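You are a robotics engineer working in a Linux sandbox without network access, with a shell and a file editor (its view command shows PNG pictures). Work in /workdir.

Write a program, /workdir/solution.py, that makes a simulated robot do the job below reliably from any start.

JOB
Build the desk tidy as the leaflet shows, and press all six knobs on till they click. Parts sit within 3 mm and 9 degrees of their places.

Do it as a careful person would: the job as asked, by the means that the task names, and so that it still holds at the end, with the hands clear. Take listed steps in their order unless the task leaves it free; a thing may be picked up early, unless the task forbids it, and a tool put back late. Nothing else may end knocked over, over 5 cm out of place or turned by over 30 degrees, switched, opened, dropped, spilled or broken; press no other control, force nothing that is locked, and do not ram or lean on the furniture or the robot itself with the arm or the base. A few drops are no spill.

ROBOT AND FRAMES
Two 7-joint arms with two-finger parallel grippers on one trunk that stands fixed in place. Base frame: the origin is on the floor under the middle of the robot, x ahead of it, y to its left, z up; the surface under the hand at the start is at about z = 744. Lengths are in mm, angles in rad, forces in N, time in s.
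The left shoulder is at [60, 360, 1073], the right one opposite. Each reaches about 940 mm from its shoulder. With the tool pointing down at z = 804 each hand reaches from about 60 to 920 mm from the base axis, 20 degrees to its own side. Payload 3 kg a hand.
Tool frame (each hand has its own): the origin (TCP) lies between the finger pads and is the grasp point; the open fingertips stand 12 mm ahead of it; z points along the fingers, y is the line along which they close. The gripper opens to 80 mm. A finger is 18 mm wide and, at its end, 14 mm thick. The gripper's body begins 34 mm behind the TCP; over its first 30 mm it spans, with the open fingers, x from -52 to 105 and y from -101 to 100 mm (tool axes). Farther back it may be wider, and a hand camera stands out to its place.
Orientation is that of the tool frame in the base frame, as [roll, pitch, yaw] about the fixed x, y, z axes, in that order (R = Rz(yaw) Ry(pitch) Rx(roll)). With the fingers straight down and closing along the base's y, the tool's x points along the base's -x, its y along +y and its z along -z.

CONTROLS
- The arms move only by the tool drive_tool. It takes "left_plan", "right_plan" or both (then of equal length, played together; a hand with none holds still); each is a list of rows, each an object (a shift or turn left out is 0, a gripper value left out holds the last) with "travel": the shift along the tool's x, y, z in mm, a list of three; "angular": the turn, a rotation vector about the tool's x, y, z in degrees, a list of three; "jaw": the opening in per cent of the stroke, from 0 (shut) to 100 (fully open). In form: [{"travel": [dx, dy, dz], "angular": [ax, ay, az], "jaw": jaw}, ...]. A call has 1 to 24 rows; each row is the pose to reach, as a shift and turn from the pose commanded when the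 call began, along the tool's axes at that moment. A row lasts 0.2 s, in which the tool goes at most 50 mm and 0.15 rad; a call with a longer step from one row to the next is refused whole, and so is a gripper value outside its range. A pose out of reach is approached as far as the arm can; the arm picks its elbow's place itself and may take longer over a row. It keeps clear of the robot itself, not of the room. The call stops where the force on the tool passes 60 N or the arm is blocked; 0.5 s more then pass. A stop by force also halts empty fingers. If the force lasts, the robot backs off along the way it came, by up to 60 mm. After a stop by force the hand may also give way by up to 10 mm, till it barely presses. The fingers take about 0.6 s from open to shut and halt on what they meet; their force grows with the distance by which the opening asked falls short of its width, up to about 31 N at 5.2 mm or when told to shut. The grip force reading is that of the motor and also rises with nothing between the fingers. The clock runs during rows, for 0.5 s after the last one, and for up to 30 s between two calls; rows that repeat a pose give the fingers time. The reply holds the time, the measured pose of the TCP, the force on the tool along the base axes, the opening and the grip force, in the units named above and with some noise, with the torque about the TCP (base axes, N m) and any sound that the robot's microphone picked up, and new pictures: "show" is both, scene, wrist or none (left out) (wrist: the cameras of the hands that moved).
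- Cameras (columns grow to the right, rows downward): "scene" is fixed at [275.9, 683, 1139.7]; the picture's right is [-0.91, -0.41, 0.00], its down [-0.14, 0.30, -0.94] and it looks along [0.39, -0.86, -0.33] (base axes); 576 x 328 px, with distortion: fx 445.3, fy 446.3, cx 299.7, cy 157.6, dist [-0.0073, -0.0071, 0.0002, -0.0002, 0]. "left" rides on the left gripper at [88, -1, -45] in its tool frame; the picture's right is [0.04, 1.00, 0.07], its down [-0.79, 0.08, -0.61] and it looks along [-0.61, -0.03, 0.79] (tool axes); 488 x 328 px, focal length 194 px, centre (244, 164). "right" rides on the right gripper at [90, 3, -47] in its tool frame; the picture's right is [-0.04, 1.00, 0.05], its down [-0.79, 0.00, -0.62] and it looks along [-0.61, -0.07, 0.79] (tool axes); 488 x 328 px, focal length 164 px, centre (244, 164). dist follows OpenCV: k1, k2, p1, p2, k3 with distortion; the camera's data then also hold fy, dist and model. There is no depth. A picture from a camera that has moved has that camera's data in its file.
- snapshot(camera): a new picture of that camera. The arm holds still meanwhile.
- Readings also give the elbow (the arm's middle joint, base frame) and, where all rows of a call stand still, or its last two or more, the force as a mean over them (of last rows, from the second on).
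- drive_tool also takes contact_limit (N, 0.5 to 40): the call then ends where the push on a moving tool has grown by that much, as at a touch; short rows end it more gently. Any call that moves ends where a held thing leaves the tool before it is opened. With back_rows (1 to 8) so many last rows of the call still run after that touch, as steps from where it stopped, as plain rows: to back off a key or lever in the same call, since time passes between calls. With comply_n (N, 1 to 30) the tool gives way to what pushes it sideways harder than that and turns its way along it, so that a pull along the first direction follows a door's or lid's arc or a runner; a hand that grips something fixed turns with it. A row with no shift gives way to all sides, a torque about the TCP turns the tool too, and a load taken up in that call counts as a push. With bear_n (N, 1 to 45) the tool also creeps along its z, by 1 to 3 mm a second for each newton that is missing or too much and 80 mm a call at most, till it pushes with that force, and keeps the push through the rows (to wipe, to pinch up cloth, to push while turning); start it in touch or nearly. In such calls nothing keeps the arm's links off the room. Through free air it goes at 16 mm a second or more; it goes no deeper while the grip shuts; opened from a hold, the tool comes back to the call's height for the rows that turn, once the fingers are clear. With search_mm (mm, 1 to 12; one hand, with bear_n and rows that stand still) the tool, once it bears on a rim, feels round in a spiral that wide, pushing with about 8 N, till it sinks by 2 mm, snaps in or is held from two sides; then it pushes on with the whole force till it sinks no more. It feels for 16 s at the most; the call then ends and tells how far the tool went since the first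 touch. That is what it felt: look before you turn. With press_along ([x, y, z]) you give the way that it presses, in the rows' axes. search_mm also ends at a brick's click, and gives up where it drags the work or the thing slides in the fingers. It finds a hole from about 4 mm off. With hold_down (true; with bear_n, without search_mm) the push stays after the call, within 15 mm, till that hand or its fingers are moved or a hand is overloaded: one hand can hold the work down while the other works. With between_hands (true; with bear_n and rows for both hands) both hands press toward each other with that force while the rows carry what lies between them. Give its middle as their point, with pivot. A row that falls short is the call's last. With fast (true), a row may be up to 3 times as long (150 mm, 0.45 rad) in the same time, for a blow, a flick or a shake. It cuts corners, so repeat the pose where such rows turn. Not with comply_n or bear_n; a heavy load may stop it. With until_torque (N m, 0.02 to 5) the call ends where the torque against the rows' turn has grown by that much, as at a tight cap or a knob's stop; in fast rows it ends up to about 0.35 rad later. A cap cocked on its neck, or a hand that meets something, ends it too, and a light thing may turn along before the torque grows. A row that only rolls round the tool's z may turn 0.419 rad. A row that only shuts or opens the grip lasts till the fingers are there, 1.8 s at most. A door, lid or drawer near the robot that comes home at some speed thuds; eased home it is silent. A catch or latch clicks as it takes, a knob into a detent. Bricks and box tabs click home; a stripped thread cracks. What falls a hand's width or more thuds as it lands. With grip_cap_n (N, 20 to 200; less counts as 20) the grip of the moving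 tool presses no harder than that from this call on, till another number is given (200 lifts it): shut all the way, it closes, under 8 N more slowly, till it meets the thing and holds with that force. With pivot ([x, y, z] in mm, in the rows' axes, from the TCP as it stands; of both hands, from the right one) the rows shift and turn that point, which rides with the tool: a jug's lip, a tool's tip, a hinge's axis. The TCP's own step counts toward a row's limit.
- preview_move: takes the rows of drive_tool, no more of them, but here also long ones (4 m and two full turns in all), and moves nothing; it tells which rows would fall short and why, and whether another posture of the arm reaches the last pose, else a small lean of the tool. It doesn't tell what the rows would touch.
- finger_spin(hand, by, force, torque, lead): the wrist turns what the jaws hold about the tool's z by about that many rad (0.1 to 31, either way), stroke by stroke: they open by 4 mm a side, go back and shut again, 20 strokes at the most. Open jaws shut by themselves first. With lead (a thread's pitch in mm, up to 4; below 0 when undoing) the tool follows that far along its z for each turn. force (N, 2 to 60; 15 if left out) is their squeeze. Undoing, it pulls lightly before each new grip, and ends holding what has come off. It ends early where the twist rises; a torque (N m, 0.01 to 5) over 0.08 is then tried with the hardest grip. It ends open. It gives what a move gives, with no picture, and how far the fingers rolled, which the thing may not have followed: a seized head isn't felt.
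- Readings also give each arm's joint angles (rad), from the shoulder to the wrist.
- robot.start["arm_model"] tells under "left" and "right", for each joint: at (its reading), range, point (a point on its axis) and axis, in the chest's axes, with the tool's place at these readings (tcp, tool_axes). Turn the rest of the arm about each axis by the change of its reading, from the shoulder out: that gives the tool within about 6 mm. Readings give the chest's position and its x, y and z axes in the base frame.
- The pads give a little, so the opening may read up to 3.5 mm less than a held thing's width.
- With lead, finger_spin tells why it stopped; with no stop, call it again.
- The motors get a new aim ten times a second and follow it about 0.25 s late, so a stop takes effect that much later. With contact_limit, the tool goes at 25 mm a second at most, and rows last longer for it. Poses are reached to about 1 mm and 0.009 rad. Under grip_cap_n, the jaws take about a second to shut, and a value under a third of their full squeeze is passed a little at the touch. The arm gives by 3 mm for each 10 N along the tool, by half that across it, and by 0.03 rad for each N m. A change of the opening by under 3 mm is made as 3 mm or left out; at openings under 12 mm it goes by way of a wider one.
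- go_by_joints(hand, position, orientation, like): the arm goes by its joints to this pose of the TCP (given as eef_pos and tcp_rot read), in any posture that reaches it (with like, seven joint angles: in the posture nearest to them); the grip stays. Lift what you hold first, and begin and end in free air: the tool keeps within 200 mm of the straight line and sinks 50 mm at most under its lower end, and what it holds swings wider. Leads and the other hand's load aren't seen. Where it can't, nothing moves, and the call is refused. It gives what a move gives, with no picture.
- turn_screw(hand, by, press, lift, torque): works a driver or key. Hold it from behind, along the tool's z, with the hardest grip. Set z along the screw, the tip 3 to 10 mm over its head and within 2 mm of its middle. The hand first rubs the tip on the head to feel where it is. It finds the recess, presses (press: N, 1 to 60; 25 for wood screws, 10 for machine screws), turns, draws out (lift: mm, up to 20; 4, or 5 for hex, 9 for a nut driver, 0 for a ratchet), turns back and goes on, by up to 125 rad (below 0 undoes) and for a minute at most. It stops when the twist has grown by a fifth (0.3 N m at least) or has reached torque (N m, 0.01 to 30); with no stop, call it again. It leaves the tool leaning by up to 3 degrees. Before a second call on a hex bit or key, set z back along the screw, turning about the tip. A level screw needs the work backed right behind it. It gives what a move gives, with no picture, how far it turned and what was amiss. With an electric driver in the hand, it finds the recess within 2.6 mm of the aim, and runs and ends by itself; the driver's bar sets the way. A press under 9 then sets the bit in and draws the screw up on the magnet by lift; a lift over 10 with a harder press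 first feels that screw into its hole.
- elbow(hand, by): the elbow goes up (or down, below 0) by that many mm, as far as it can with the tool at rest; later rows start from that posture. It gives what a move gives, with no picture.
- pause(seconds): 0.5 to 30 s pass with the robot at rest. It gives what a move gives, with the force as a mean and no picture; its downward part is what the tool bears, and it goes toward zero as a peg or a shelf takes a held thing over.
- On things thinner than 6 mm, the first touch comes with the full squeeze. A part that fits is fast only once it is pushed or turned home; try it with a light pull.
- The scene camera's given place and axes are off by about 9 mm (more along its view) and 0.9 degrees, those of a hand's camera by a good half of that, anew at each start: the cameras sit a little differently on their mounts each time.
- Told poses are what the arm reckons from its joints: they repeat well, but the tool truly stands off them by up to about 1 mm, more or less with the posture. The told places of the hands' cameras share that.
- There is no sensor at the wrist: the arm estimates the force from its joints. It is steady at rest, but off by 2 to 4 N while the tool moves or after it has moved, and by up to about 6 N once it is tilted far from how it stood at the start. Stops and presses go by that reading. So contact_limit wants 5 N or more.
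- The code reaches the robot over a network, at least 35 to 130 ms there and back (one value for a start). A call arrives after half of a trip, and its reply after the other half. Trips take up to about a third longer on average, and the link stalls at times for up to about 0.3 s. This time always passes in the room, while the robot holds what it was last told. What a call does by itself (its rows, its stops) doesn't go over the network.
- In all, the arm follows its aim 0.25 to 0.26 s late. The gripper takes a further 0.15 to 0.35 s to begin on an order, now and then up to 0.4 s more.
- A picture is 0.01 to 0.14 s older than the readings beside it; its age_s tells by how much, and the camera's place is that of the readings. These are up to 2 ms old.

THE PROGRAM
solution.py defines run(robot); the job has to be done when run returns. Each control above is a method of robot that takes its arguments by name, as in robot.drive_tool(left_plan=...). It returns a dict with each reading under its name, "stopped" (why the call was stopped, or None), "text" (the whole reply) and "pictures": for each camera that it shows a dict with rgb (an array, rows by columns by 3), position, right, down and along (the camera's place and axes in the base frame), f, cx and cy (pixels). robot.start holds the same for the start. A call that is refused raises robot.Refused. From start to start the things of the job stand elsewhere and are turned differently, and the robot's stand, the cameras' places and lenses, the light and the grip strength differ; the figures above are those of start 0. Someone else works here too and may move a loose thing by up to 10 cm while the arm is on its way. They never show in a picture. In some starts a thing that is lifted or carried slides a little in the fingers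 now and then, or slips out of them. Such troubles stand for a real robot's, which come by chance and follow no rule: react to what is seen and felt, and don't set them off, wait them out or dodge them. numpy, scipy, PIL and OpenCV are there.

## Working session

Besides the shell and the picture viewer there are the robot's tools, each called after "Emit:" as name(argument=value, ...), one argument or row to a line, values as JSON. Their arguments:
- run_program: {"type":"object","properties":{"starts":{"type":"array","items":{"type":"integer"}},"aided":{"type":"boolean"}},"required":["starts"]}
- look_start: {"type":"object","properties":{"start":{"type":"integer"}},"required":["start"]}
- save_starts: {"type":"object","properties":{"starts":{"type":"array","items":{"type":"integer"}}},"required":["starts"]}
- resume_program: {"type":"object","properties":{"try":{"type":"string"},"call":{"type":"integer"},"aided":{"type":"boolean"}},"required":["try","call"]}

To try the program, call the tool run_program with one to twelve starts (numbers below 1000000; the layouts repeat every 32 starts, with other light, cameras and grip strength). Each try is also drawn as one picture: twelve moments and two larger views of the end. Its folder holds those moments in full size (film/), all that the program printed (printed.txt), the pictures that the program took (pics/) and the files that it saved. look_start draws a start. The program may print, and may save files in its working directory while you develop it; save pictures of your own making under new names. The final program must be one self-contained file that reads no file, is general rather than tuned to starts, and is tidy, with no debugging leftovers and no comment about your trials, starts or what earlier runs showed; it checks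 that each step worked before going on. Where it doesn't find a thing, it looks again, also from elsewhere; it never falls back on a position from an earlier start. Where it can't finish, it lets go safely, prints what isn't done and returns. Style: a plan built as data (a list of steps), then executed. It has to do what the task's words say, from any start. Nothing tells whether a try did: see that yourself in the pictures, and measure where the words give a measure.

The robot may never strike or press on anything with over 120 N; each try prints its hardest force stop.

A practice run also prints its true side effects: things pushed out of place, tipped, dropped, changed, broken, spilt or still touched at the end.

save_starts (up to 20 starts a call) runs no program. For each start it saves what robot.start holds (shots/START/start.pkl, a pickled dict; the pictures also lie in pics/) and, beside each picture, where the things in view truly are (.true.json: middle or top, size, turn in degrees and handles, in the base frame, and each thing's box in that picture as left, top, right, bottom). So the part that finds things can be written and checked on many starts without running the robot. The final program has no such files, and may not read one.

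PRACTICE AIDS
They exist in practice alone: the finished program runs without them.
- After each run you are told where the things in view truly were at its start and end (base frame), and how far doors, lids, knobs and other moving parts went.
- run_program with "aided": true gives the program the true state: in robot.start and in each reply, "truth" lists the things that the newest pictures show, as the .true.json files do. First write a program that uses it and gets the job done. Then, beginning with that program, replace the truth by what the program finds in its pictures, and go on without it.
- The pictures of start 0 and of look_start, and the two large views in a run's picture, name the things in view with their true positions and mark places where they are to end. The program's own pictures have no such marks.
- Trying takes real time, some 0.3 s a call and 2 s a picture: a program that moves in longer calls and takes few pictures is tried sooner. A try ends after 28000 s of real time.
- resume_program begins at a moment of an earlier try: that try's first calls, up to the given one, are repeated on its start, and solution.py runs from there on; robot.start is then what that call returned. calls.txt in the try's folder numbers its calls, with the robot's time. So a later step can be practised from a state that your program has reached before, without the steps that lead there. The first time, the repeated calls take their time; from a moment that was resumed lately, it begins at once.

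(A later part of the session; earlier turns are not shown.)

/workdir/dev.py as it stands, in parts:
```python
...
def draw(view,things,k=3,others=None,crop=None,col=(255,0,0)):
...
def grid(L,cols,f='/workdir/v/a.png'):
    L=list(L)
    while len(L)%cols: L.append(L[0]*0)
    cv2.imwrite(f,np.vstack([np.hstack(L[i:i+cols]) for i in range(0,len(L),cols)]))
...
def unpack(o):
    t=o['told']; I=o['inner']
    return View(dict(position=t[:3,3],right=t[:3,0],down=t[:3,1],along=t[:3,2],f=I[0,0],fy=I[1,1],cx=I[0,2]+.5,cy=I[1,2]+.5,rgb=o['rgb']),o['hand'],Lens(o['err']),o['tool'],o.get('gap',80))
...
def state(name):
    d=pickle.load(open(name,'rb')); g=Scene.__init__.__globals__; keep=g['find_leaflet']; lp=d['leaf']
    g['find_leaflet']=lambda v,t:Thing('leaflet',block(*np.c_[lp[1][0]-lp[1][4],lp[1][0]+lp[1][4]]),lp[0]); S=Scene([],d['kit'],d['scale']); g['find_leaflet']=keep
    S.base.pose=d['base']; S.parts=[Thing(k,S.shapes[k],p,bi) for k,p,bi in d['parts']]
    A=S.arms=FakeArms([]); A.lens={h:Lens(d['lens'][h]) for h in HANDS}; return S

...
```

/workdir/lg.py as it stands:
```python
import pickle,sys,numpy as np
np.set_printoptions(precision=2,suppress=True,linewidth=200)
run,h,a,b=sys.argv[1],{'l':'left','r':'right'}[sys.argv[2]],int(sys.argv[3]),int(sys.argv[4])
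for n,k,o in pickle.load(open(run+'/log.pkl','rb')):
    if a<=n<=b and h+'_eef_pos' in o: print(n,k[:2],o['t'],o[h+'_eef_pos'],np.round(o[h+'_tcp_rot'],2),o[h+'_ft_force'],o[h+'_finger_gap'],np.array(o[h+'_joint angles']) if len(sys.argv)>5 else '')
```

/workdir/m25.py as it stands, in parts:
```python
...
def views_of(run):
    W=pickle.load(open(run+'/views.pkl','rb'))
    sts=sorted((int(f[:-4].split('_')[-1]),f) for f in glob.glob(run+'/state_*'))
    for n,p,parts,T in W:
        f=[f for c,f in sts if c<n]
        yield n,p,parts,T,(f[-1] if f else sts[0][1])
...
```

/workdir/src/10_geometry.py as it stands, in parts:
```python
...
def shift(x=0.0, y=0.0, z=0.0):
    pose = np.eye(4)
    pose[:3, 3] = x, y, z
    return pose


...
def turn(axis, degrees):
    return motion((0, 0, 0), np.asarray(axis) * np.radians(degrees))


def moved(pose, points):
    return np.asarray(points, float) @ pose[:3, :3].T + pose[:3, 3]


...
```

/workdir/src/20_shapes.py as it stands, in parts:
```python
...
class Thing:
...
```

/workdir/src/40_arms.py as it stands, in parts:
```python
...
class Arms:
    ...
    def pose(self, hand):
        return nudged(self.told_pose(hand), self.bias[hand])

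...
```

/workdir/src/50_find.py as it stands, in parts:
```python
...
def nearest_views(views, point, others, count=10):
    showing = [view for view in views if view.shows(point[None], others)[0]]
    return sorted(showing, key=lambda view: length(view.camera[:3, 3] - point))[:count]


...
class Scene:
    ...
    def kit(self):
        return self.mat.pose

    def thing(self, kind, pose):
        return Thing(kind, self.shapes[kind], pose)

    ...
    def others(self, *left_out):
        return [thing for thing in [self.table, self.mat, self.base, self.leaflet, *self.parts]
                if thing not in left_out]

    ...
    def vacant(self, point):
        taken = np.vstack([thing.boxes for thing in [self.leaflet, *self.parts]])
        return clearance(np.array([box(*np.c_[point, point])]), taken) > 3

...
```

```bash
cd /workdir && cat dev.py | head -90; cat m34.py; sed -n 1,319p src/60_plan.py
```

```text
import glob,pickle,sys,time
for _f in sorted(glob.glob('/workdir/src/[0-9]*.py')): exec(compile(open(_f).read(),_f,'exec'))
np.set_printoptions(precision=2,suppress=True,linewidth=200)
def draw(view,things,k=3,others=None,crop=None,col=(255,0,0)):
    im=cv2.resize(view.rgb.clip(0,255).astype('u1'),None,fx=k,fy=k,interpolation=cv2.INTER_CUBIC); A=[]
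    for t in things:
        p,d=visible_marks(view,t,things if others is None else others)
        for u in project(view.matrix()@t.pose,p)[0]:
            q=np.round((u+.5)*k-.5).astype(int); cv2.circle(im,tuple(q),1 if k>2 else 0,col if t.kind not in('knob','pink','orange') else (0,255,0),-1); A.append(q)
    if crop:
        c=((project(view.matrix(),things[0].boxes[:,0].mean(0)[None])[0][0]+.5)*k); im=cv2.getRectSubPix(im,(crop,crop),tuple(np.round(c).clip(-3000,3000)+.5))
    return im[::-1,::-1,::-1].copy()
def grid(L,cols,f='/workdir/v/a.png'):
    L=list(L)
    while len(L)%cols: L.append(L[0]*0)
    cv2.imwrite(f,np.vstack([np.hstack(L[i:i+cols]) for i in range(0,len(L),cols)]))
def load_survey(path):
    out,T=pickle.load(open(path,'rb')); lens={h:Lens() for h in HANDS}; V=[]
    for o in out:
        t=o['told']; I=o['inner']
        V.append(View(dict(position=t[:3,3],right=t[:3,0],down=t[:3,1],along=t[:3,2],f=I[0,0],fy=I[1,1],cx=I[0,2]+.5,cy=I[1,2]+.5,rgb=o['rgb']),o['hand'],lens[o['hand']],o['tool'],o.get('gap',80)))
    return V,T
def case(n):
    f,K,s,E=pickle.load(open(f'/workdir/cal/{n}.pkl','rb')); V,T=load_survey(f)
    for v in V: v.lens.error=E[v.hand]
    return V,K,s,T
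CASES=sorted(int(f.split('/')[-1][:-4]) for f in glob.glob('/workdir/cal/*.pkl'))
def scene(n):
    V,K,s,T=case(n); lp,parts=pickle.load(open(f'/workdir/cal/{n}.parts','rb'))
    g=Scene.__init__.__globals__; keep=g['find_leaflet']; g['find_leaflet']=lambda v,t:Thing('leaflet',block(*np.c_[lp[1][0]-lp[1][4],lp[1][0]+lp[1][4]]),lp[0])
    S=Scene(V,K,s); g['find_leaflet']=keep; S.parts=[S.thing(k,p) for k,p in parts]
    return V,S,T
def facing(v,c,half=20,k=4,up=Z):
    d=unit(c-v.camera[:3,3]); r=unit(cross(d,up)); P=np.eye(4); P[:3,:3]=np.c_[cross(d,r),r,-d]; P[:3,3]=c
    a=np.arange(-half,half,1/k); return sample(v.rgb,project(v.matrix(),plane(P,a,a))[0],smooth=cv2.INTER_CUBIC).clip(0,255)[...,::-1].astype('u1').copy()
class FakeArms(Arms):
    def __init__(s,V):
        s.lens={v.hand:v.lens for v in V}; s.mount={v.hand:inverse(v.tool)@v.told for v in V}; s.aim=dict(REST)
def tdesc(S,T):
    L=inverse(S.kit)@T; return '%s lean%d hd%d'%((L[:3,3]/S.scale).round().astype(int).tolist(),degrees_between(L[:3,2],-Z)*(1 if L[2,0]<0 else -1),np.degrees(np.arctan2(-L[0,1],L[1,1])))
def why(S,P,part,pose,play=14,n=8,rise=25):
    R=[]
    for hand in HANDS:
        for g in P.grips[part.kind]:
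            for sy in symmetries(part.kind):
                T=pose@sy@g.tool
                if T[2,2]>-.25: continue
                p=posture(hand,T); B=moved_boxes(T,hand_boxes(g.width+play))
                if p.stretch>730: continue
                c,b,o=min((clearance(b[None],o.boxes),i,o.kind) for i,b in enumerate(B) for o in S.others(part))
                R.append((min(c,3)-max(0,p.stretch-711)-(5 if p.strain>1e9 else 0),hand,tdesc(S,T),np.round([p.stretch,p.swivel,p.bend,p.roll]),round(c,1),b,o))
    for r in sorted(R,key=lambda r:-r[0])[:n]: print('    ',*r[1:])
def unpack(o):
    t=o['told']; I=o['inner']
    return View(dict(position=t[:3,3],right=t[:3,0],down=t[:3,1],along=t[:3,2],f=I[0,0],fy=I[1,1],cx=I[0,2]+.5,cy=I[1,2]+.5,rgb=o['rgb']),o['hand'],Lens(o['err']),o['tool'],o.get('gap',80))
def shape_of(kind,s): return (post_shape() if kind=='post' else knob_shape() if kind=='knob' else panel_shape(PANEL_OUTLINES[kind])).scaled(s)
def state(name):
    d=pickle.load(open(name,'rb')); g=Scene.__init__.__globals__; keep=g['find_leaflet']; lp=d['leaf']
    g['find_leaflet']=lambda v,t:Thing('leaflet',block(*np.c_[lp[1][0]-lp[1][4],lp[1][0]+lp[1][4]]),lp[0]); S=Scene([],d['kit'],d['scale']); g['find_leaflet']=keep
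    S.base.pose=d['base']; S.parts=[Thing(k,S.shapes[k],p,bi) for k,p,bi in d['parts']]
    A=S.arms=FakeArms([]); A.lens={h:Lens(d['lens'][h]) for h in HANDS}; return S

_bf=Scene.best_fit
def _bf2(S,k,*a):
    r=_bf(S,k,*a); S.__dict__.setdefault('log',[]).append((k,0,r[1])); return r
Scene.best_fit=_bf2
from m25 import *
import re
# replays the searches of runs offline: m34.py run[:firstcall,...]...
def pdesc(S,p): return '%s@%s z%s y%s'%(p.kind,(moved(inverse(S.kit),p.middle)/S.scale).round().astype(int).tolist(),(p.pose[:3,2]@S.kit[:3,:3]).round(1).tolist(),round(abs(p.pose[2,1]),2))
O=[]
for a in sys.argv[1:]:
    run,_,only=a.partition(':'); W=list(views_of('runs/'+run))
    for lo,hi in re.findall(r'searched #(\d+)-(\d+)',open('runs/'+run+'/printed.txt').read()):
        if only and lo not in only.split(','): continue
        E=[w for w in W if int(lo)<w[0]<=int(hi)]
        if not E: continue
        E=E[:5]; S=state(E[0][4]); S.parts=[Thing(k,S.shapes[k],q,b) for k,q,b,h in E[0][2]]; V=[unpack(w[1]) for w in E]; old=list(S.parts); t0=time.time()
        for v in V: v.move(inverse(register(v,S.mat,S.others())))
        for kind in filter(S.missing,STOCK): S.find_loose(kind,V,.78,[S.base.pose@inverse(S.kit)@S.place(*st.seat,st.heading) for st in PLAN if st.kind==kind])
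        new=[p for p in S.parts if p not in old]; T=[t for w in E for t in w[3] or []]
        def err(p):
            P=np.vstack(p.shape.solids); m=moved(p.pose,(P.min(0)+P.max(0))/2); return min([round(length(t['centre']-m),1) for t in T if p.kind in t['name']]+[99])
        print(run,lo,'%ds'%(time.time()-t0),[k for k in STOCK if S.missing(k)],[(pdesc(S,p),float(err(p)),p.kind in PANEL_OUTLINES and round(float(length(colour_of(p,V,S.others())-COLOURS[p.kind])),2)) for p in new],len(S.log),[(round(float(s),2),round(float(g),2)) for a,s,g in S.log if g>.5][-5:])
        if new: O+=[draw(v,new[-1:],3,S.others(),300) for v in V[1:4]]
        else: O+=[cv2.resize(draw(v,S.parts,1,S.others()),(300,300)) for v in V[1:4]]
grid(O,6)
# ---------------------------------------------------------------- choosing grips and ways

HEADROOM, STROKE_LENGTH = 128.0, 50.0
MEETING_POINT = (430.0, 0.0, 1000.0)
STOPOVER_COST, EASY_COST, HARD_COST = 4.0, 9.0, 27.0


@dataclass(eq=False)
class Grip:
    """The tool's pose in a part's frame, and the part's width between the fingers.

    The fingers feel for the ground under the part as far as `grope` below that pose.
    """
    tool: np.ndarray
    width: float
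    cost: float
    grope: float = 0.0


@dataclass(eq=False)
class Station:
    """A pose in which a part is taken or left.

    The part sits `depth` deep in what holds it there, the fingers open by `play` more than
    the part's width, and the part may be let go as high above the pose as one of `drops`.
    At a station in the air, the hand `taker` takes the part over.
    """
    pose: np.ndarray
    depth: float = 0.0
    play: float = 12.0
    drops: tuple = (0.0,)
    taken: bool = False
    final: bool = False
    taker: str = None

    @property
    def rise(self):
        return max(self.depth + 12, 22)


@dataclass(eq=False)
class Transfer:
    """One hand's move of a part, with the tool's poses in the frames of both stations."""
    part: Thing
    hand: str
    grip: Grip
    start: Station
    take: np.ndarray
    end: Station
    leave: np.ndarray
    cost: float


def symmetries(kind):
    if kind == "post":
        return [turn(X, flip) @ turn(Z, a) for flip in (0, 180) for a in range(0, 360, 90)]
    return [turn(Z, a) for a in range(0, 360, {"knob": 15, "touch": 15, "yellow": 360}.get(kind, 180))]


def tilted(x, z, tilt, heading=0):
    """A pose of the tool that points down a part's z, but for a tilt about the closing line."""
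    return shift(x, 0, z) @ turn(Z, heading) @ turn(Y, tilt) @ DOWN


def fingertip(tilt):
    """How far the fingers of a tilted tool reach below the TCP."""
    return 12 * abs(np.cos(np.radians(tilt))) + 9 * abs(np.sin(np.radians(tilt)))


def touch_grips():
    for tilt in range(-60, 61, 10):
        yield Grip(tilted(0, 0, tilt) @ shift(8 * np.sign(tilt), 0, -12), 0.0, abs(tilt) / 10)


def post_grips(scale):
    for depth, tilt, back in itertools.product((1, 7, 13, 20, 36), (*range(-120, 121, 10), -74, 74), (0, 6, 10)):
        if abs(tilt) >= 5 * back and (depth > 1 or not back):
            yield Grip(tilted(0, scale * POST_LENGTH / 2 - depth, tilt) @ shift(z=-back), scale * POST_WIDTH,
                       abs(tilt) / (40 if depth > 1 else 25) + abs(depth - 7) / 25 + back ** 2 / 60)
    for tilt, bite in itertools.product((-90, 90), (4, 9)):
        yield Grip(tilted(0, 0, tilt) @ shift(z=bite - 12 - scale * POST_WIDTH / 2), scale * POST_WIDTH, 20 / bite)


def knob_grips(scale):
    for tilt in range(-165, 166, 15):
        raised = np.sign(91 - abs(tilt)) * (fingertip(tilt) + 1.5 - scale * KNOB_HEIGHT / 2)
        yield Grip(tilted(0, raised, tilt), scale * KNOB_WIDTH, abs(tilt) / 30)
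        yield Grip(tilted(0, 0, tilt) @ shift(z=-6), scale * KNOB_WIDTH, 1 + abs(tilt) / 60)


def panel_grips(kind, scale):
    """By the faces, with the whole pads or with their tips; or, for a lying panel, by the side edges."""
    ring = scale * np.array(PANEL_OUTLINES[kind], float)
    top, thickness = ring[ring[:, 1] > 20][::-1], scale * PANEL_THICKNESS
    for heading in (0, 180) if kind == "yellow" else (0,):
        for x, tilt in itertools.product((0, -12, 12), range(-40, 41, 10)):
            heels = moved(tilted(x, 0, tilt, heading), [(-9, 0, -6), (9, 0, -6)])
            covered, rim = min(np.interp(heels[:, 0], *top.T) - heels[:, 2]), np.interp(x, *top.T)
            for z, cost in ((covered, 0), (rim, 1.5)):
                yield Grip(tilted(x, z, tilt, heading), thickness, cost + abs(tilt) / 30 + abs(x) / 20)
        for z, face, tilt in itertools.product((ring[3, 1] + 10, top[:, 1].min() - 8), (1, -1), range(-40, 61, 10)):
            across = turn(Z, heading) @ shift(y=face * (fingertip(tilt) + 1.4 - thickness / 2))
            behind = 12 * np.sin(np.radians(tilt)) - 9 * np.sign(tilt) * np.cos(np.radians(tilt))
            yield Grip(across @ tilted(0, z + behind, face * (90 - tilt), 90), np.ptp(ring[:, 0]),
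                       2 + abs(tilt) / 10, grope=3.0)


def clamped(part, pose):
    """Where a part at this pose in the tool's frame comes to lie once the fingers have closed on it."""
    if part.kind == "knob":
        across = unit(cross(pose[:3, 2], cross(Y, pose[:3, 2])))
    else:
        nearest = abs(pose[1, :2]).argmax()
        across = pose[:3, nearest] * np.sign(pose[1, nearest])
    pose = motion((0, 0, 0), unit(cross(across, Y)) * np.radians(degrees_between(across, Y))) @ pose
    return shift(y=-pose[1, 3]) @ pose


def crowding(tools, boxes, obstacles):
    """For each pose, a cost that grows as the hand comes near the obstacles; infinite where it may touch."""
    room = gaps(moved_boxes(tools, boxes).reshape(-1, 5, 3), obstacles, 10).reshape(len(tools), len(boxes))
    fingers, body = (part.min(1) for part in np.split(room, [2 * len(FINGER.boxes)], 1))
    return np.where((fingers > 0.8) & (body > 0.8), (4 - fingers).clip(0) / 4 + 8 / body.clip(1), np.inf)


class Planner:
    """Finds poses and paths that the arms reach and in which the hands touch nothing."""

    def __init__(self, scene, arms):
        self.scene, self.arms = scene, arms
        grips = {kind: panel_grips(kind, scene.scale) for kind in PANEL_OUTLINES}
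        grips.update(post=post_grips(scene.scale), knob=knob_grips(scene.scale))
        self.grips = {kind: [grip for grip in grips[kind] if self.fits_hand(kind, grip)] for kind in grips}
        self.grips["touch"] = list(touch_grips())
        self.failed_grips = []

    def fits_hand(self, kind, grip):
        return clearance(moved_boxes(grip.tool, WRIST), self.scene.shapes[kind].boxes) > 4

    def plain_grip(self, part):
        return min(self.grips[part.kind], key=lambda grip: grip.cost)

    def options(self, part, station, kind=None, grips=None):
        """For each hand, grip and symmetry of the part: the cost and the tool's pose at the station."""
        grips, obstacles = grips or self.grips[kind or part.kind], self.scene.obstacles(part)
        body = moved_boxes(station.pose, part.shape.boxes)
        if station.taker:
            obstacles = moved_boxes(station.pose @ self.plain_grip(part).tool, hand_boxes(30))
        obstacles = obstacles[gaps(obstacles, body, 280) < 280]
        widths = np.array([grip.width for grip in grips])
        tools = station.pose @ np.array(symmetries(kind or part.kind)) @ np.array([grip.tool for grip in grips])[:, None]
        tools, costs = np.array([tools, tools]), np.full((2, *tools.shape[:2]), np.inf)
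        skews = (0, 6, -6, 12, -12) if station.taken and part.kind == "post" else (0,)
        for hand, tool, cost in zip(HANDS, tools, costs):
            lean = degrees_between(tool[..., :3, 2], -Z)
            effort = np.maximum(*(posture(hand, shift(z=z) @ tool).strain for z in (0, station.rise)))
            effort += np.where((lean < 72) & (hand != station.taker), np.square(lean / 50), np.inf)
            for width, skew, drop in itertools.product(set(widths), skews, station.drops):
                untried = (widths == width)[:, None] & (effort < np.inf) & (cost == np.inf)
                raised = shift(z=drop) @ tool[untried] @ turn(Z, skew)
                extra = crowding(raised, hand_boxes(width + station.play), obstacles)
                if station.taken:
                    extra[gaps(moved_boxes(raised, BETWEEN_PADS)[:, 0], body, 0) > -2] = np.inf
                cost[untried] = effort[untried] + drop / 4 + abs(skew) / 2 + extra
                tool[untried & (cost < np.inf)] = raised[extra < np.inf]
        return costs, tools

    def free_spots(self, part, spots, count):
        """Some of the spots, well apart, that have the most room and are nearest to the robot."""
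        obstacles, chosen = self.scene.obstacles(part), []
        poles = np.array([box((-1, 1), (-1, 1), (2, 80), self.scene.place(*spot)) for spot in spots])
        room = gaps(poles, obstacles[(obstacles[:, 0] + extents(obstacles))[:, 2] > lowest(poles)], 70)
        for i in np.argsort(length(poles[:, 0, :2] - (450, 0)) / 8 - room):
            if room[i] > 26 and all(length(np.subtract(spots[i], other)) > 70 for other in chosen):
                chosen.append(spots[i])
        return chosen[:count]

    def slot_depth(self, part, pose):
        racked = part.kind in PANEL_OUTLINES and self.scene.slot_of(pose) is not None
        return self.scene.scale * (RACK_TOP - RACK_FLOOR) * racked

    def meetings(self, part):
        """Stations in the air at which one hand can take a panel from the other."""
        for taker, lean, flip in itertools.product(HANDS, (25, 45, 65), (0, 180)):
            pose = shift(*MEETING_POINT) @ turn(X, -lean * SIDE[taker]) @ turn(Z, flip)
            if part.kind in PANEL_OUTLINES and posture(taker, pose @ self.plain_grip(part).tool).strain < 1:
                yield Station(pose, taker=taker)

    def stopovers(self, part):
        """Free places where the part can be left to be taken in another way."""
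        place = self.scene.place
        spots = self.free_spots(part, [(x, y, 0) for x in range(-105, 106, 21) for y in range(-290, 291, 20)], 4)
        if part.kind == "post":
            poses = [place(x, y, POST_LENGTH / 2, a) for x, y, _ in spots for a in (0, 30, 60)]
            poses += [place(x, y, POST_WIDTH / 2, a) @ turn(Y, 90) for x, y, _ in spots for a in (0, 90)]
        elif part.kind == "knob":
            poses = [place(x, y, KNOB_HEIGHT / 2) for x, y, _ in spots]
            spots = spots[:1] + self.free_spots(part, [(x, y, RACK_TOP) for x, y in RACK_SLOTS], 3)
            poses += [place(x, y, z + KNOB_WIDTH / 2, a) @ turn(Y, 90) for x, y, z in spots for a in (90, -90)]
        else:
            headings = (90, -90) if part.kind == "yellow" else (90,)
            poses = [place(x, y, RACK_FLOOR, a) for x, y in RACK_SLOTS for a in headings]
            poses += [place(x, y, PANEL_THICKNESS / 2, a) @ turn(X, face) @ shift(z=-30)
                      for x, y, _ in spots for a in range(0, 360, 60) for face in headings]
        stops = [Station(pose, self.slot_depth(part, pose), drops=(0, 2, 4)) for pose in poses] + [*self.meetings(part)]
        others = self.scene.obstacles(part, self.scene.mat, self.scene.table)
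        return [stop for stop in stops if clearance(moved_boxes(stop.pose, part.shape.boxes), others) > 12
                and (stop.depth or clearance(moved_boxes(stop.pose, part.shape.boxes), self.scene.mat.boxes) > -2)]

    def cheapest(self, part, stations, options):
        """The first transfer on the cheapest way from the first station to the last, or None."""
        grips = self.grips[part.kind]
        costs = np.array([cost.min(2) for cost, _ in options])
        legs = costs[:, None] + costs[None] + [STOPOVER_COST + grip.cost + 5 * self.failed_grips.count(grip) for grip in grips]
        leg = legs.min((2, 3))
        remaining = np.array([0 if station.final else STOPOVER_COST if station.taker else np.inf for station in stations])
        for _ in range(2):
            remaining[1:] = np.minimum(remaining, (leg + remaining).min(1))[1:]
        total = leg[0] + remaining
        end = total.argmin()
        if total[end] == np.inf:
            return None
        h, g = np.unravel_index(legs[0, end].argmin(), costs.shape[1:])
        take, leave = (inverse(stations[i].pose) @ options[i][1][h, g, options[i][0][h, g].argmin()] for i in (0, end))
        return Transfer(part, HANDS[h], grips[g], stations[0], take, stations[end], leave, total[end] - STOPOVER_COST)

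    def urgency(self, part):
        """Lower for parts near the tidy's back, which it shuts off as it grows; for panels, near its front."""
        return length(part.middle - self.scene.place(-100 if part.kind in PANEL_OUTLINES else 170, 0, 0)[:3, 3])

    def resting_place(self, part, play):
        return Station(self.scene.as_gripped(part), self.slot_depth(part, part.pose), play, (0, 1.5, 3, 5), taken=True)

    def choose(self, parts, goal):
        """The next transfer that brings one of these parts, the first if it can, toward the goal, or None."""
        at_goal, found = self.options(parts[0], goal), []
        for play, part in itertools.product((14, 6), parts):
            start = self.resting_place(part, play)
            at_start = self.options(part, start)
            transfer = self.cheapest(part, [start, goal], [at_start, at_goal])
            if at_start[0].min() < np.inf and not (transfer and transfer.cost < EASY_COST):
                stops = self.stopovers(part)
                options = [at_start, *(self.options(part, stop) for stop in stops), at_goal]
                transfer = self.cheapest(part, [start, *stops, goal], options)
            found += [transfer] if transfer else []
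            if transfer and transfer.cost < HARD_COST:
                break
        return min(found, key=lambda transfer: transfer.cost - transfer.start.play / 3, default=None)

    def reroute(self, transfer, in_hand, stations):
        """Ends the transfer at the best of these stations, as the part now sits in the hand; False if none will do."""
        grip, h = Grip(inverse(in_hand), transfer.grip.width, 0), HANDS.index(transfer.hand)
        options = [self.options(transfer.part, station, grips=[grip]) for station in stations]
        costs = np.array([cost[h, 0] for cost, _ in options])
        if costs.min(initial=np.inf) == np.inf:
            return False
        best, same = np.unravel_index(costs.argmin(), costs.shape)
        transfer.grip, transfer.end = grip, stations[best]
        transfer.leave = inverse(transfer.end.pose) @ options[best][1][h, 0, same]
        return True

    def touch(self, part, point, way=np.zeros(3)):
        """The cost, the hand and the pose with which the shut fingers' tips rest on this point and go this way."""
        places = np.linspace(point, point + way, 1 + int(np.ceil(length(way) / 12)))
        options = [self.options(part, Station(shift(*place), play=0), "touch") for place in places]
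        costs = np.max([cost for cost, _ in options], 0) + [[grip.cost] for grip in self.grips["touch"]]
        best = np.unravel_index(costs.argmin(), costs.shape)
        return costs[best], HANDS[best[0]], options[0][1][best]

    def hindrance(self, part, palm, way):
        """How hard the part scrapes along on this way, and how hemmed in and far off it and a hand on it end up."""
        obstacles = self.scene.obstacles(part)
        obstacles = obstacles[(obstacles[:, 0] + extents(obstacles))[:, 2] > lowest(part.boxes) + 4]
        room = np.array([gaps(obstacles, moved_boxes(shift(*share * way), part.boxes), 30) for share in np.linspace(0, 1, 7)])
        scraping = (room[0].clip(None, 0) - room).max()
        hemmed_in = 60 - room[-1].min() - clearance(moved_boxes(shift(*way), palm), obstacles)
        x, y, _ = part.middle + way
        outside = (abs(moved(inverse(self.scene.kit), part.middle + way)[:2]) - (125, 380)).clip(0).sum()
        end = self.resting_place(part, 6)
        end.pose = shift(*way) @ end.pose
        awkward = min(self.options(part, end)[0].min(), 15)
        return 10 * scraping + 3 * hemmed_in + 2 * outside + 4 * awkward + np.hypot(x - 520, y / 2) / 2 + length(way) / 5

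    def rake(self, part):
        """The hand, its pose on the part and the shift with which it draws the part into the open, or None."""
        points = [one[0] + share * one[4].max() * one[1 + one[4].argmax()] + min(one[4] / (abs(one[1:4, 2]) + 1e-6)) * Z
                  for one in part.boxes for share in (0, -0.5, 0.5, -0.8, 0.8)]
        from_above = min((part.pose @ same @ grip.tool for same in symmetries(part.kind) for grip in self.grips[part.kind]),
                         key=lambda tool: tool[2, 2])
        ways = [moved(turn(Z, heading), (far, 0, 0)) for heading in range(0, 360, 15) for far in (25, 50, 90, 140)]
        for way in sorted(ways, key=partial(self.hindrance, part, moved_boxes(from_above, WRIST[:1])))[:40]:
            way = unit(way) * min(length(way), STROKE_LENGTH)
            cost, hand, tool = min((self.touch(part, point, way) for point in points),
                                   key=lambda touch: touch[0] + length(touch[2][:2, 3] - part.middle[:2]) / 10)
            if cost < np.inf:
                return hand, tool, way
        return None

    def aloft(self, hand, tool, boxes, headroom=HEADROOM):
        """The nearest pose in which these boxes, in the tool's frame, pass over the kit and by the leaflet."""
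        leaflet = self.scene.leaflet
        tool = shift(z=max(0, self.scene.kit[2, 3] + headroom - lowest(moved_boxes(tool, boxes)))) @ tool
        for _ in range(3):
            tool = shift(*leaflet.pose[:3, 2] * (15 - clearance(moved_boxes(tool, boxes), leaflet.boxes, 15))) @ tool
        return within_reach(hand, tool)

    def descent(self, hand, goal, start=None):
        """Waypoints that lead down to the goal from the start, or from where the tool is."""
        height = (self.arms.aim(hand) if start is None else start)[2, 3] - goal[2, 3]
        return [within_reach(hand, shift(z=z) @ goal) for z in np.arange(15, height - 10, 35)[::-1]] + [goal]

    def path(self, hand, goal, boxes):
        """Waypoints that go up, across and down to the goal."""
        start = self.arms.aim(hand)
        first, last = self.aloft(hand, start, boxes), self.aloft(hand, goal, boxes)
        across = [self.aloft(hand, tool, boxes) for tool in sweep(hand, first, last)]
        return self.descent(hand, start, first)[-2::-1] + [first, first, *across, last] + self.descent(hand, goal, last)
```

```bash
cd /workdir && cat m25.py | head -30; cat > m50.py <<'E'
from m25 import *
run=sys.argv[1]; lo,hi=map(int,sys.argv[2].split(',')); c=np.array(eval(sys.argv[3]),float)
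W=[w for w in views_of('runs/'+run) if lo<w[0]<=hi]
S=state(W[0][4]); S.parts=[Thing(k,S.shapes[k],q,b) for k,q,b,h in W[0][2]]; V=[unpack(w[1]) for w in W]
print(moved(inverse(S.kit),c)/S.scale, moved(inverse(S.kit),S.leaflet.pose[:3,3])/S.scale, S.leaflet.pose[:3,1]@S.kit[:3,:3], S.vacant(c+10*Z))
N=nearest_views(V,c+15*Z,S.others(),12)
th=S.thing('post',shift(*c)@turn(Z,173)@turn(Y,90))
grid([draw(v,[th,S.leaflet],3,S.others(),300) for v in N],4)
E
python m50.py 029_start169 76,156 764,217,755
```

```text
from dev import *
# overlay of whole scene in views: run calls
def views_of(run):
    W=pickle.load(open(run+'/views.pkl','rb'))
    sts=sorted((int(f[:-4].split('_')[-1]),f) for f in glob.glob(run+'/state_*'))
    for n,p,parts,T in W:
        f=[f for c,f in sts if c<n]
        yield n,p,parts,T,(f[-1] if f else sts[0][1])
if __name__=='__main__':
    O=[]
    for a in sys.argv[1:]:
        run,calls=a.split(':'); calls=list(map(int,calls.split(',')))
        for n,p,parts,T,f in views_of('runs/'+run):
            if n in calls:
                S=state(f); v=unpack(p); S.parts=[Thing(k,S.shapes[k],q) for k,q,b,h in parts]
                O.append(draw(v,[S.mat,S.base]+S.parts,k=2,others=S.others()))
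    grid(O,2)
[184.66  78.41   0.33] [212.98 138.19 -10.5 ] [ 0.08  1.   -0.  ] True
```

View /workdir/v/a.png

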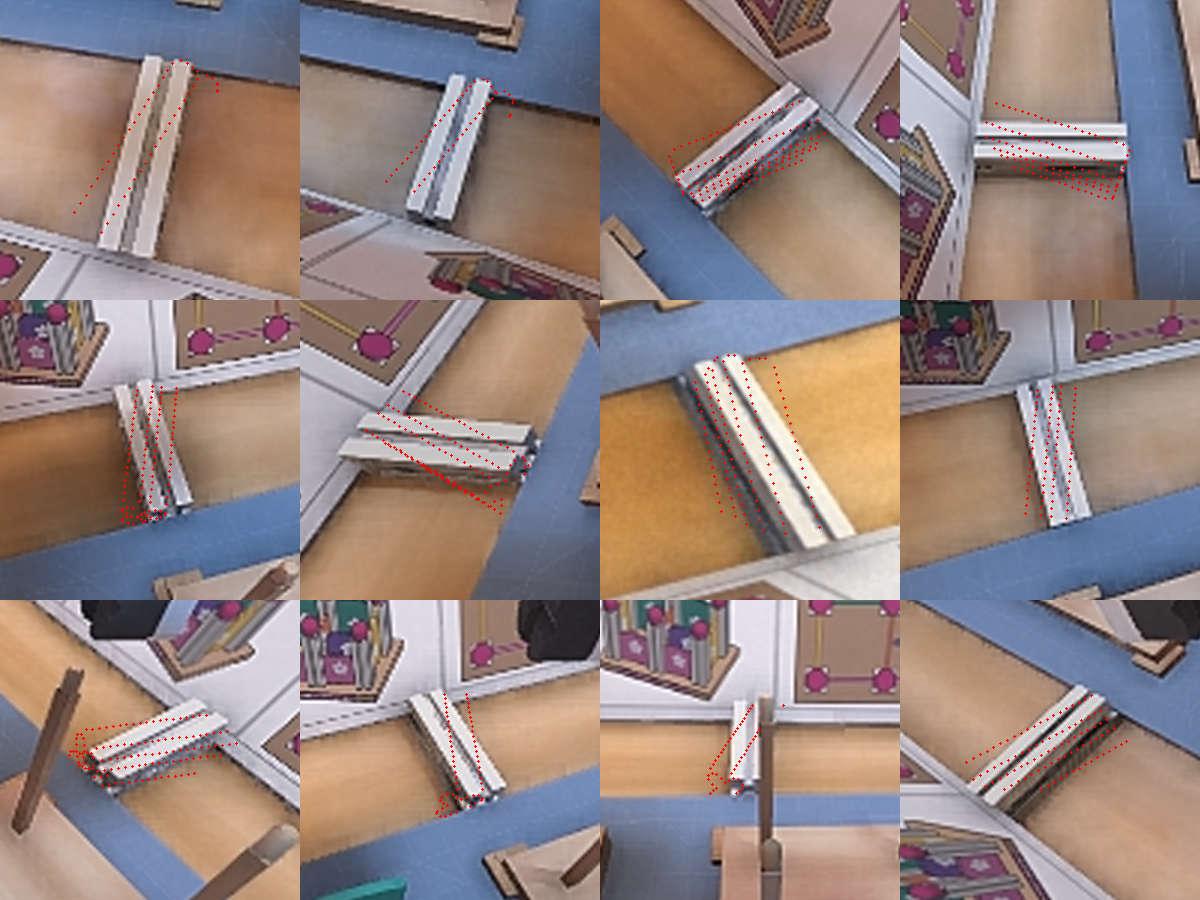

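```bash
cd /workdir && grep -v "steer\|lower\|refit\|hold" runs/029_start186/printed.txt | cut -c1-200 | head -60; grep -A14 "STEP 10" runs/029_start191/printed.txt | cut -c1-200; python lg.py runs/029_start186 l 72 77
```

```text
scale 0.9860128160970724 kit [617.62  19.02 747.79] {}
STEP 0 back middle post call 68
 RAKE post@[184, 143, 5] z[1.0, -0.0, 0.1] y0.01 ('left', '[190, 144, 29] lean10 hd5', array([-47., -18.,  -0.]))
back middle post: the post part had to be drawn into the open
 searched #76-89 missing [] ['post@[185, 141, 1] z[1.0, -0.0, 0.0] y0.0'] [(0.0, 0.0), (0.0, 0.37), (0.0, 0.41), (0.0, 0.51), (0.0, 0.94)]
 RAKE post@[185, 141, 1] z[1.0, -0.0, 0.0] y0.0 ('left', '[191, 141, 25] lean10 hd5', array([-50.,  -5.,  -0.]))
    #94 {'stopped': "stopped in row 8 (left hand): contact"}
back middle post: the post part had to be drawn into the open
 searched #96-109 missing [] ['post@[185, 139, 1] z[1.0, -0.0, -0.0] y0.0'] [(0.0, 0.0), (0.0, 0.0), (0.0, 0.94)]
 RAKE post@[185, 139, 1] z[1.0, -0.0, -0.0] y0.0 ('left', '[185, 139, 24] lean0 hd5', array([-50.,  -5.,  -0.]))
    #114 {'stopped': "stopped in row 8 (left hand): contact"}
back middle post: the post part had to be drawn into the open
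 searched #116-129 missing [] ['post@[185, 138, 0] z[1.0, -0.0, -0.0] y0.0'] [(0.0, 0.0), (0.0, 0.16), (0.0, 0.94)]
 RAKE post@[185, 138, 0] z[1.0, -0.0, -0.0] y0.0 ('left', '[185, 138, 24] lean0 hd5', array([-50.,  -5.,  -0.]))
    #134 {'stopped': "stopped in row 8 (left hand): contact"}
back middle post: the post part had to be drawn into the open
 searched #136-149 missing [] ['post@[185, 138, 0] z[1.0, -0.0, -0.0] y0.0'] [(0.0, 0.0), (0.0, 0.94)]
 pick right 1.6 [123, -232, 72] lean0 hd151 -> [85, 0, 84] lean0 hd0  t=382
STEP 1 back left post call 172
 RAKE post@[185, 138, 0] z[1.0, -0.0, -0.0] y0.0 ('left', '[185, 138, 24] lean0 hd5', array([-50.,  -5.,  -0.]))
    #178 {'stopped': "stopped in row 8 (left hand): contact"}
back left post: the post part had to be drawn into the open
 searched #180-193 missing [] ['post@[185, 137, 0] z[1.0, -0.0, 0.0] y0.0'] [(0.0, 0.0), (0.0, 0.32), (0.0, 0.94)]
 RAKE post@[185, 137, 0] z[1.0, -0.0, 0.0] y0.0 ('left', '[185, 137, 24] lean0 hd5', array([-50.,  -5.,  -0.]))
    #198 {'stopped': "stopped in row 8 (left hand): contact"}
back left post: the post part had to be drawn into the open
 searched #200-213 missing [] ['post@[185, 136, 0] z[1.0, -0.0, -0.0] y0.0'] [(0.0, 0.0), (0.0, 0.31), (0.0, 0.95)]
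 RAKE post@[185, 136, 0] z[1.0, -0.0, -0.0] y0.0 ('left', '[185, 136, 24] lean0 hd5', array([-50.,  -5.,  -0.]))
    #218 {'stopped': "stopped in row 8 (left hand): contact"}
back left post: the post part had to be drawn into the open
 searched #220-233 missing [] ['post@[185, 135, 1] z[1.0, -0.0, 0.0] y0.0'] [(0.0, 0.0), (0.0, 0.95)]
 RAKE post@[185, 135, 1] z[1.0, -0.0, 0.0] y0.0 ('left', '[185, 135, 24] lean0 hd5', array([-50.,  -5.,  -0.]))
    #238 {'stopped': "stopped in row 8 (left hand): contact"}
back left post: the post part had to be drawn into the open
 searched #240-253 missing [] ['post@[185, 135, 0] z[1.0, -0.0, 0.0] y0.0'] [(0.0, 0.0), (0.0, 0.31), (0.0, 0.96)]
 pick left 1.6 [-131, -86, 72] lean0 hd166 -> [85, 70, 84] lean0 hd0  t=710
STEP 2 back right post call 275
 pick left 19.6 [162, 134, 10] lean20 hd0 -> [-113, -55, 63] lean-70 hd-150 STOPOVER t=754
  SLID post true-believed in tool axes [ 0.13  0.18 -2.01] tilt 180 0 after fit [ 0.17  0.15 -1.34]
 pick left 1.6 [-105, -50, 73] lean0 hd29 -> [85, -70, 84] lean0 hd0  t=788
STEP 3 front middle post call 319
 pick right 1.6 [-159, 62, 62] lean0 hd91 -> [14, 0, 84] lean0 hd0  t=823
STEP 4 front right post call 342
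 pick left 1.6 [21, 346, 62] lean0 hd-87 -> [15, -70, 84] lean0 hd0  t=863
    #360 {'stopped': "stopped in row 9 (left hand): contact"}
    #365 {'stopped': "stopped in row 9 (left hand): contact"}
    #370 {'stopped': "stopped in row 8 (left hand): contact"}
STEP 5 front left post call 380
 pick right 1.9 [-48, -322, 72] lean9 hd148 -> [15, 70, 84] lean9 hd0  t=921
STEP 6 left teal back panel call 403
 pick left 1.6 [-30, -190, 72] lean0 hd-90 -> [85, 34, 81] lean0 hd-90  t=963
STEP 7 right teal back panel call 426
 pick left 1.6 [90, 189, 72] lean0 hd-90 -> [85, -36, 81] lean0 hd-90  t=1007
STEP 8 left yellow side panel call 448
 pick right 3.1 [-90, 190, 62] lean0 hd90 -> [49, 69, 71] lean0 hd-179  t=1044
STEP 9 right yellow side panel call 471
 pick left 3.1 [-90, -190, 62] lean0 hd-90 -> [49, -70, 71] lean0 hd0  t=1086
STEP 10 purple divider call 492
 pick right 4.5 [90, -190, 63] lean0 hd90 -> [49, -35, 66] lean0 hd90  t=1128
    #512 {'stopped': "stopped in row 6 (right hand): contact"}
STEP 10 purple divider call 349
 RAKE purple@[91, 189, 33] z[-0.0, 0.0, 1.0] y0.0 ('left', '[92, 197, 102] lean30 hd0', array([44., 25.,  0.]))
purple divider: the purple part had to be drawn into the open
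 searched #356-369 missing [] ['purple@[91, 190, 33] z[-0.0, -0.0, 1.0] y0.0'] [(0.0, 0.53), (0.0, 0.19), (0.0, 0.0), (0.0, 0.0), (0.0, 0.0)]
 RAKE purple@[91, 190, 33] z[-0.0, -0.0, 1.0] y0.0 ('left', '[92, 198, 102] lean30 hd0', array([44., 25.,  0.]))
purple divider: the purple part had to be drawn into the open
 searched #375-388 missing [] ['purple@[91, 190, 33] z[-0.0, -0.0, 1.0] y0.0'] [(0.0, 0.6), (0.0, 0.06), (0.0, 0.0), (0.0, 0.0), (0.0, 0.0)]
 RAKE purple@[91, 190, 33] z[-0.0, -0.0, 1.0] y0.0 ('left', '[92, 198, 102] lean30 hd0', array([44., 25.,  0.]))
purple divider: the purple part had to be drawn into the open
 searched #394-407 missing [] ['purple@[91, 190, 33] z[-0.0, -0.0, 1.0] y0.0'] [(0.0, 0.11), (0.0, 0.0), (0.0, 0.0), (0.0, 0.0), (0.0, 0.0)]
 RAKE purple@[91, 190, 33] z[-0.0, -0.0, 1.0] y0.0 ('left', '[92, 198, 102] lean30 hd0', array([44., 25.,  0.]))
purple divider: the purple part had to be drawn into the open
 searched #413-426 missing [] ['purple@[91, 190, 33] z[-0.0, -0.0, 1.0] y0.0'] [(0.0, 0.6), (0.0, 0.16), (0.0, 0.0), (0.0, 0.0), (0.0, 0.0)]
 pick left 27.6 [76, 190, 51] lean30 hd0 -> [-44, -190, 51] lean30 hd0 STOPOVER t=825
  #429 refit purple 0.92/38 [-0.66  0.24  0.   -0.28]
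73 dr 146.4 [818.2, 141.5, 797.3] [3.14 0.18 3.14] [0.4, 0.6, -0.2] 0.0 
74 dr 148.4 [818.8, 141.3, 773.1] [3.14 0.18 3.14] [-1.5, 0.5, 6.5] 0.0 
75 dr 151.8 [770.6, 128.4, 771.6] [3.14 0.18 3.14] [1.5, 0.2, 5.0] 0.0 
76 dr 153.0 [770.3, 128.6, 793.1] [-3.14  0.18  3.14] [-1.3, 0.0, 0.0] 0.0 
77 dr 155.5 [770.1, 128.6, 887.5] [-3.14  0.18  3.14] [-0.7, 0.0, -0.1] 0.0 
```

```bash
cd /workdir && cat ed.py m33.py && grep -n "def clearance" -A8 src/*.py && grep -n "def gaps" -A25 src/*.py | head -40
```

```text
def sub(f,a,b):
    s=open(f).read(); assert s.count(a)==1,(f,a,s.count(a)); open(f,'w').write(s.replace(a,b))
def between(f,a,b,new):
    s=open(f).read(); assert s.count(a)==1,(f,a,s.count(a)); i=s.index(a); j=s.index(b,i+1) if b else len(s); open(f,'w').write(s[:i]+new+s[j:])
import glob
G,SH,FIT,ARM,FIND,PL,ST,B=sorted(glob.glob('/workdir/src/[1-8]0_*.py'))
from dev import *
f=sys.argv[1]; S=state(f); P=Planner(S,S.arms); st=PLAN[int(f.split('_')[-2])]
b=Builder.__new__(Builder); b.scene=S; goal=b.station(st)
for part in S.loose(st.kind):
    t0=time.time(); start=Station(S.as_gripped(part),0,6,(0,1.5,3,5),taken=True); c=P.options(part,start)[0].min(2); G=P.grips[part.kind]
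    print(tdesc(S,part.pose),len(G),'start feasible',(c<np.inf).sum(1))
    stops=P.stopovers(part); C=np.array([P.options(part,s)[0].min(2) for s in stops]); edge=np.array([g.width>30 for g in G])
    print(' stops',len(stops),'rack edge feasible',[(x[:,edge]<np.inf).sum() for x,s in zip(C,stops) if s.depth],'common',[((x+c)<np.inf).sum() for x in C],time.time()-t0)
    if len(sys.argv)>2: why(S,P,part,start.pose,6)
t=P.choose(S.loose(st.kind),goal); print(t and (t.hand,t.cost,tdesc(S,t.start.pose@t.take),tdesc(S,t.end.pose@t.leave)))
if not t:
    t0=time.time(); r=P.rake(part); print('rake',r and (r[0],tdesc(S,r[1]),(r[2]@S.kit[:3,:3]).round()),time.time()-t0)
src/10_geometry.py:147:def clearance(first, second, enough=30.0):
src/10_geometry.py-148-    return gaps(first, second, enough).min()
src/10_geometry.py-149-
src/10_geometry.py-150-
src/10_geometry.py:132:def gaps(first, second, enough):
src/10_geometry.py-133-    """For each first box, the gap to the nearest second one, by separating axes; below 0 they overlap."""
src/10_geometry.py-134-    apart = abs(first[:, None, 0] - second[None, :, 0]) - extents(first)[:, None] - extents(second)[None]
src/10_geometry.py-135-    i, j = np.nonzero((apart[..., 0] < enough) & (apart[..., 1] < enough) & (apart[..., 2] < enough))
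src/10_geometry.py-136-    a, b = first[i], second[j]
src/10_geometry.py-137-    skew = cross(a[:, 1:4, None], b[:, None, 1:4]).reshape(-1, 9, 3) + 1e-6 * Z
src/10_geometry.py-138-    axes = np.concatenate([a[:, 1:4], b[:, 1:4], unit(skew), unit(a[:, :1] - b[:, :1] + 1e-6)], 1)
src/10_geometry.py-139-    spans = abs(axes @ (a[:, 0] - b[:, 0])[:, :, None])
src/10_geometry.py-140-    for boxes in (a, b):
src/10_geometry.py-141-        spans -= abs(axes @ boxes[:, 1:4].transpose(0, 2, 1)) @ boxes[:, 4, :, None]
src/10_geometry.py-142-    result = np.full(len(first), float(enough))
src/10_geometry.py-143-    np.minimum.at(result, i, spans[..., 0].max(1))
src/10_geometry.py-144-    return result
src/10_geometry.py-145-
src/10_geometry.py-146-
src/10_geometry.py-147-def clearance(first, second, enough=30.0):
src/10_geometry.py-148-    return gaps(first, second, enough).min()
src/10_geometry.py-149-
src/10_geometry.py-150-
```

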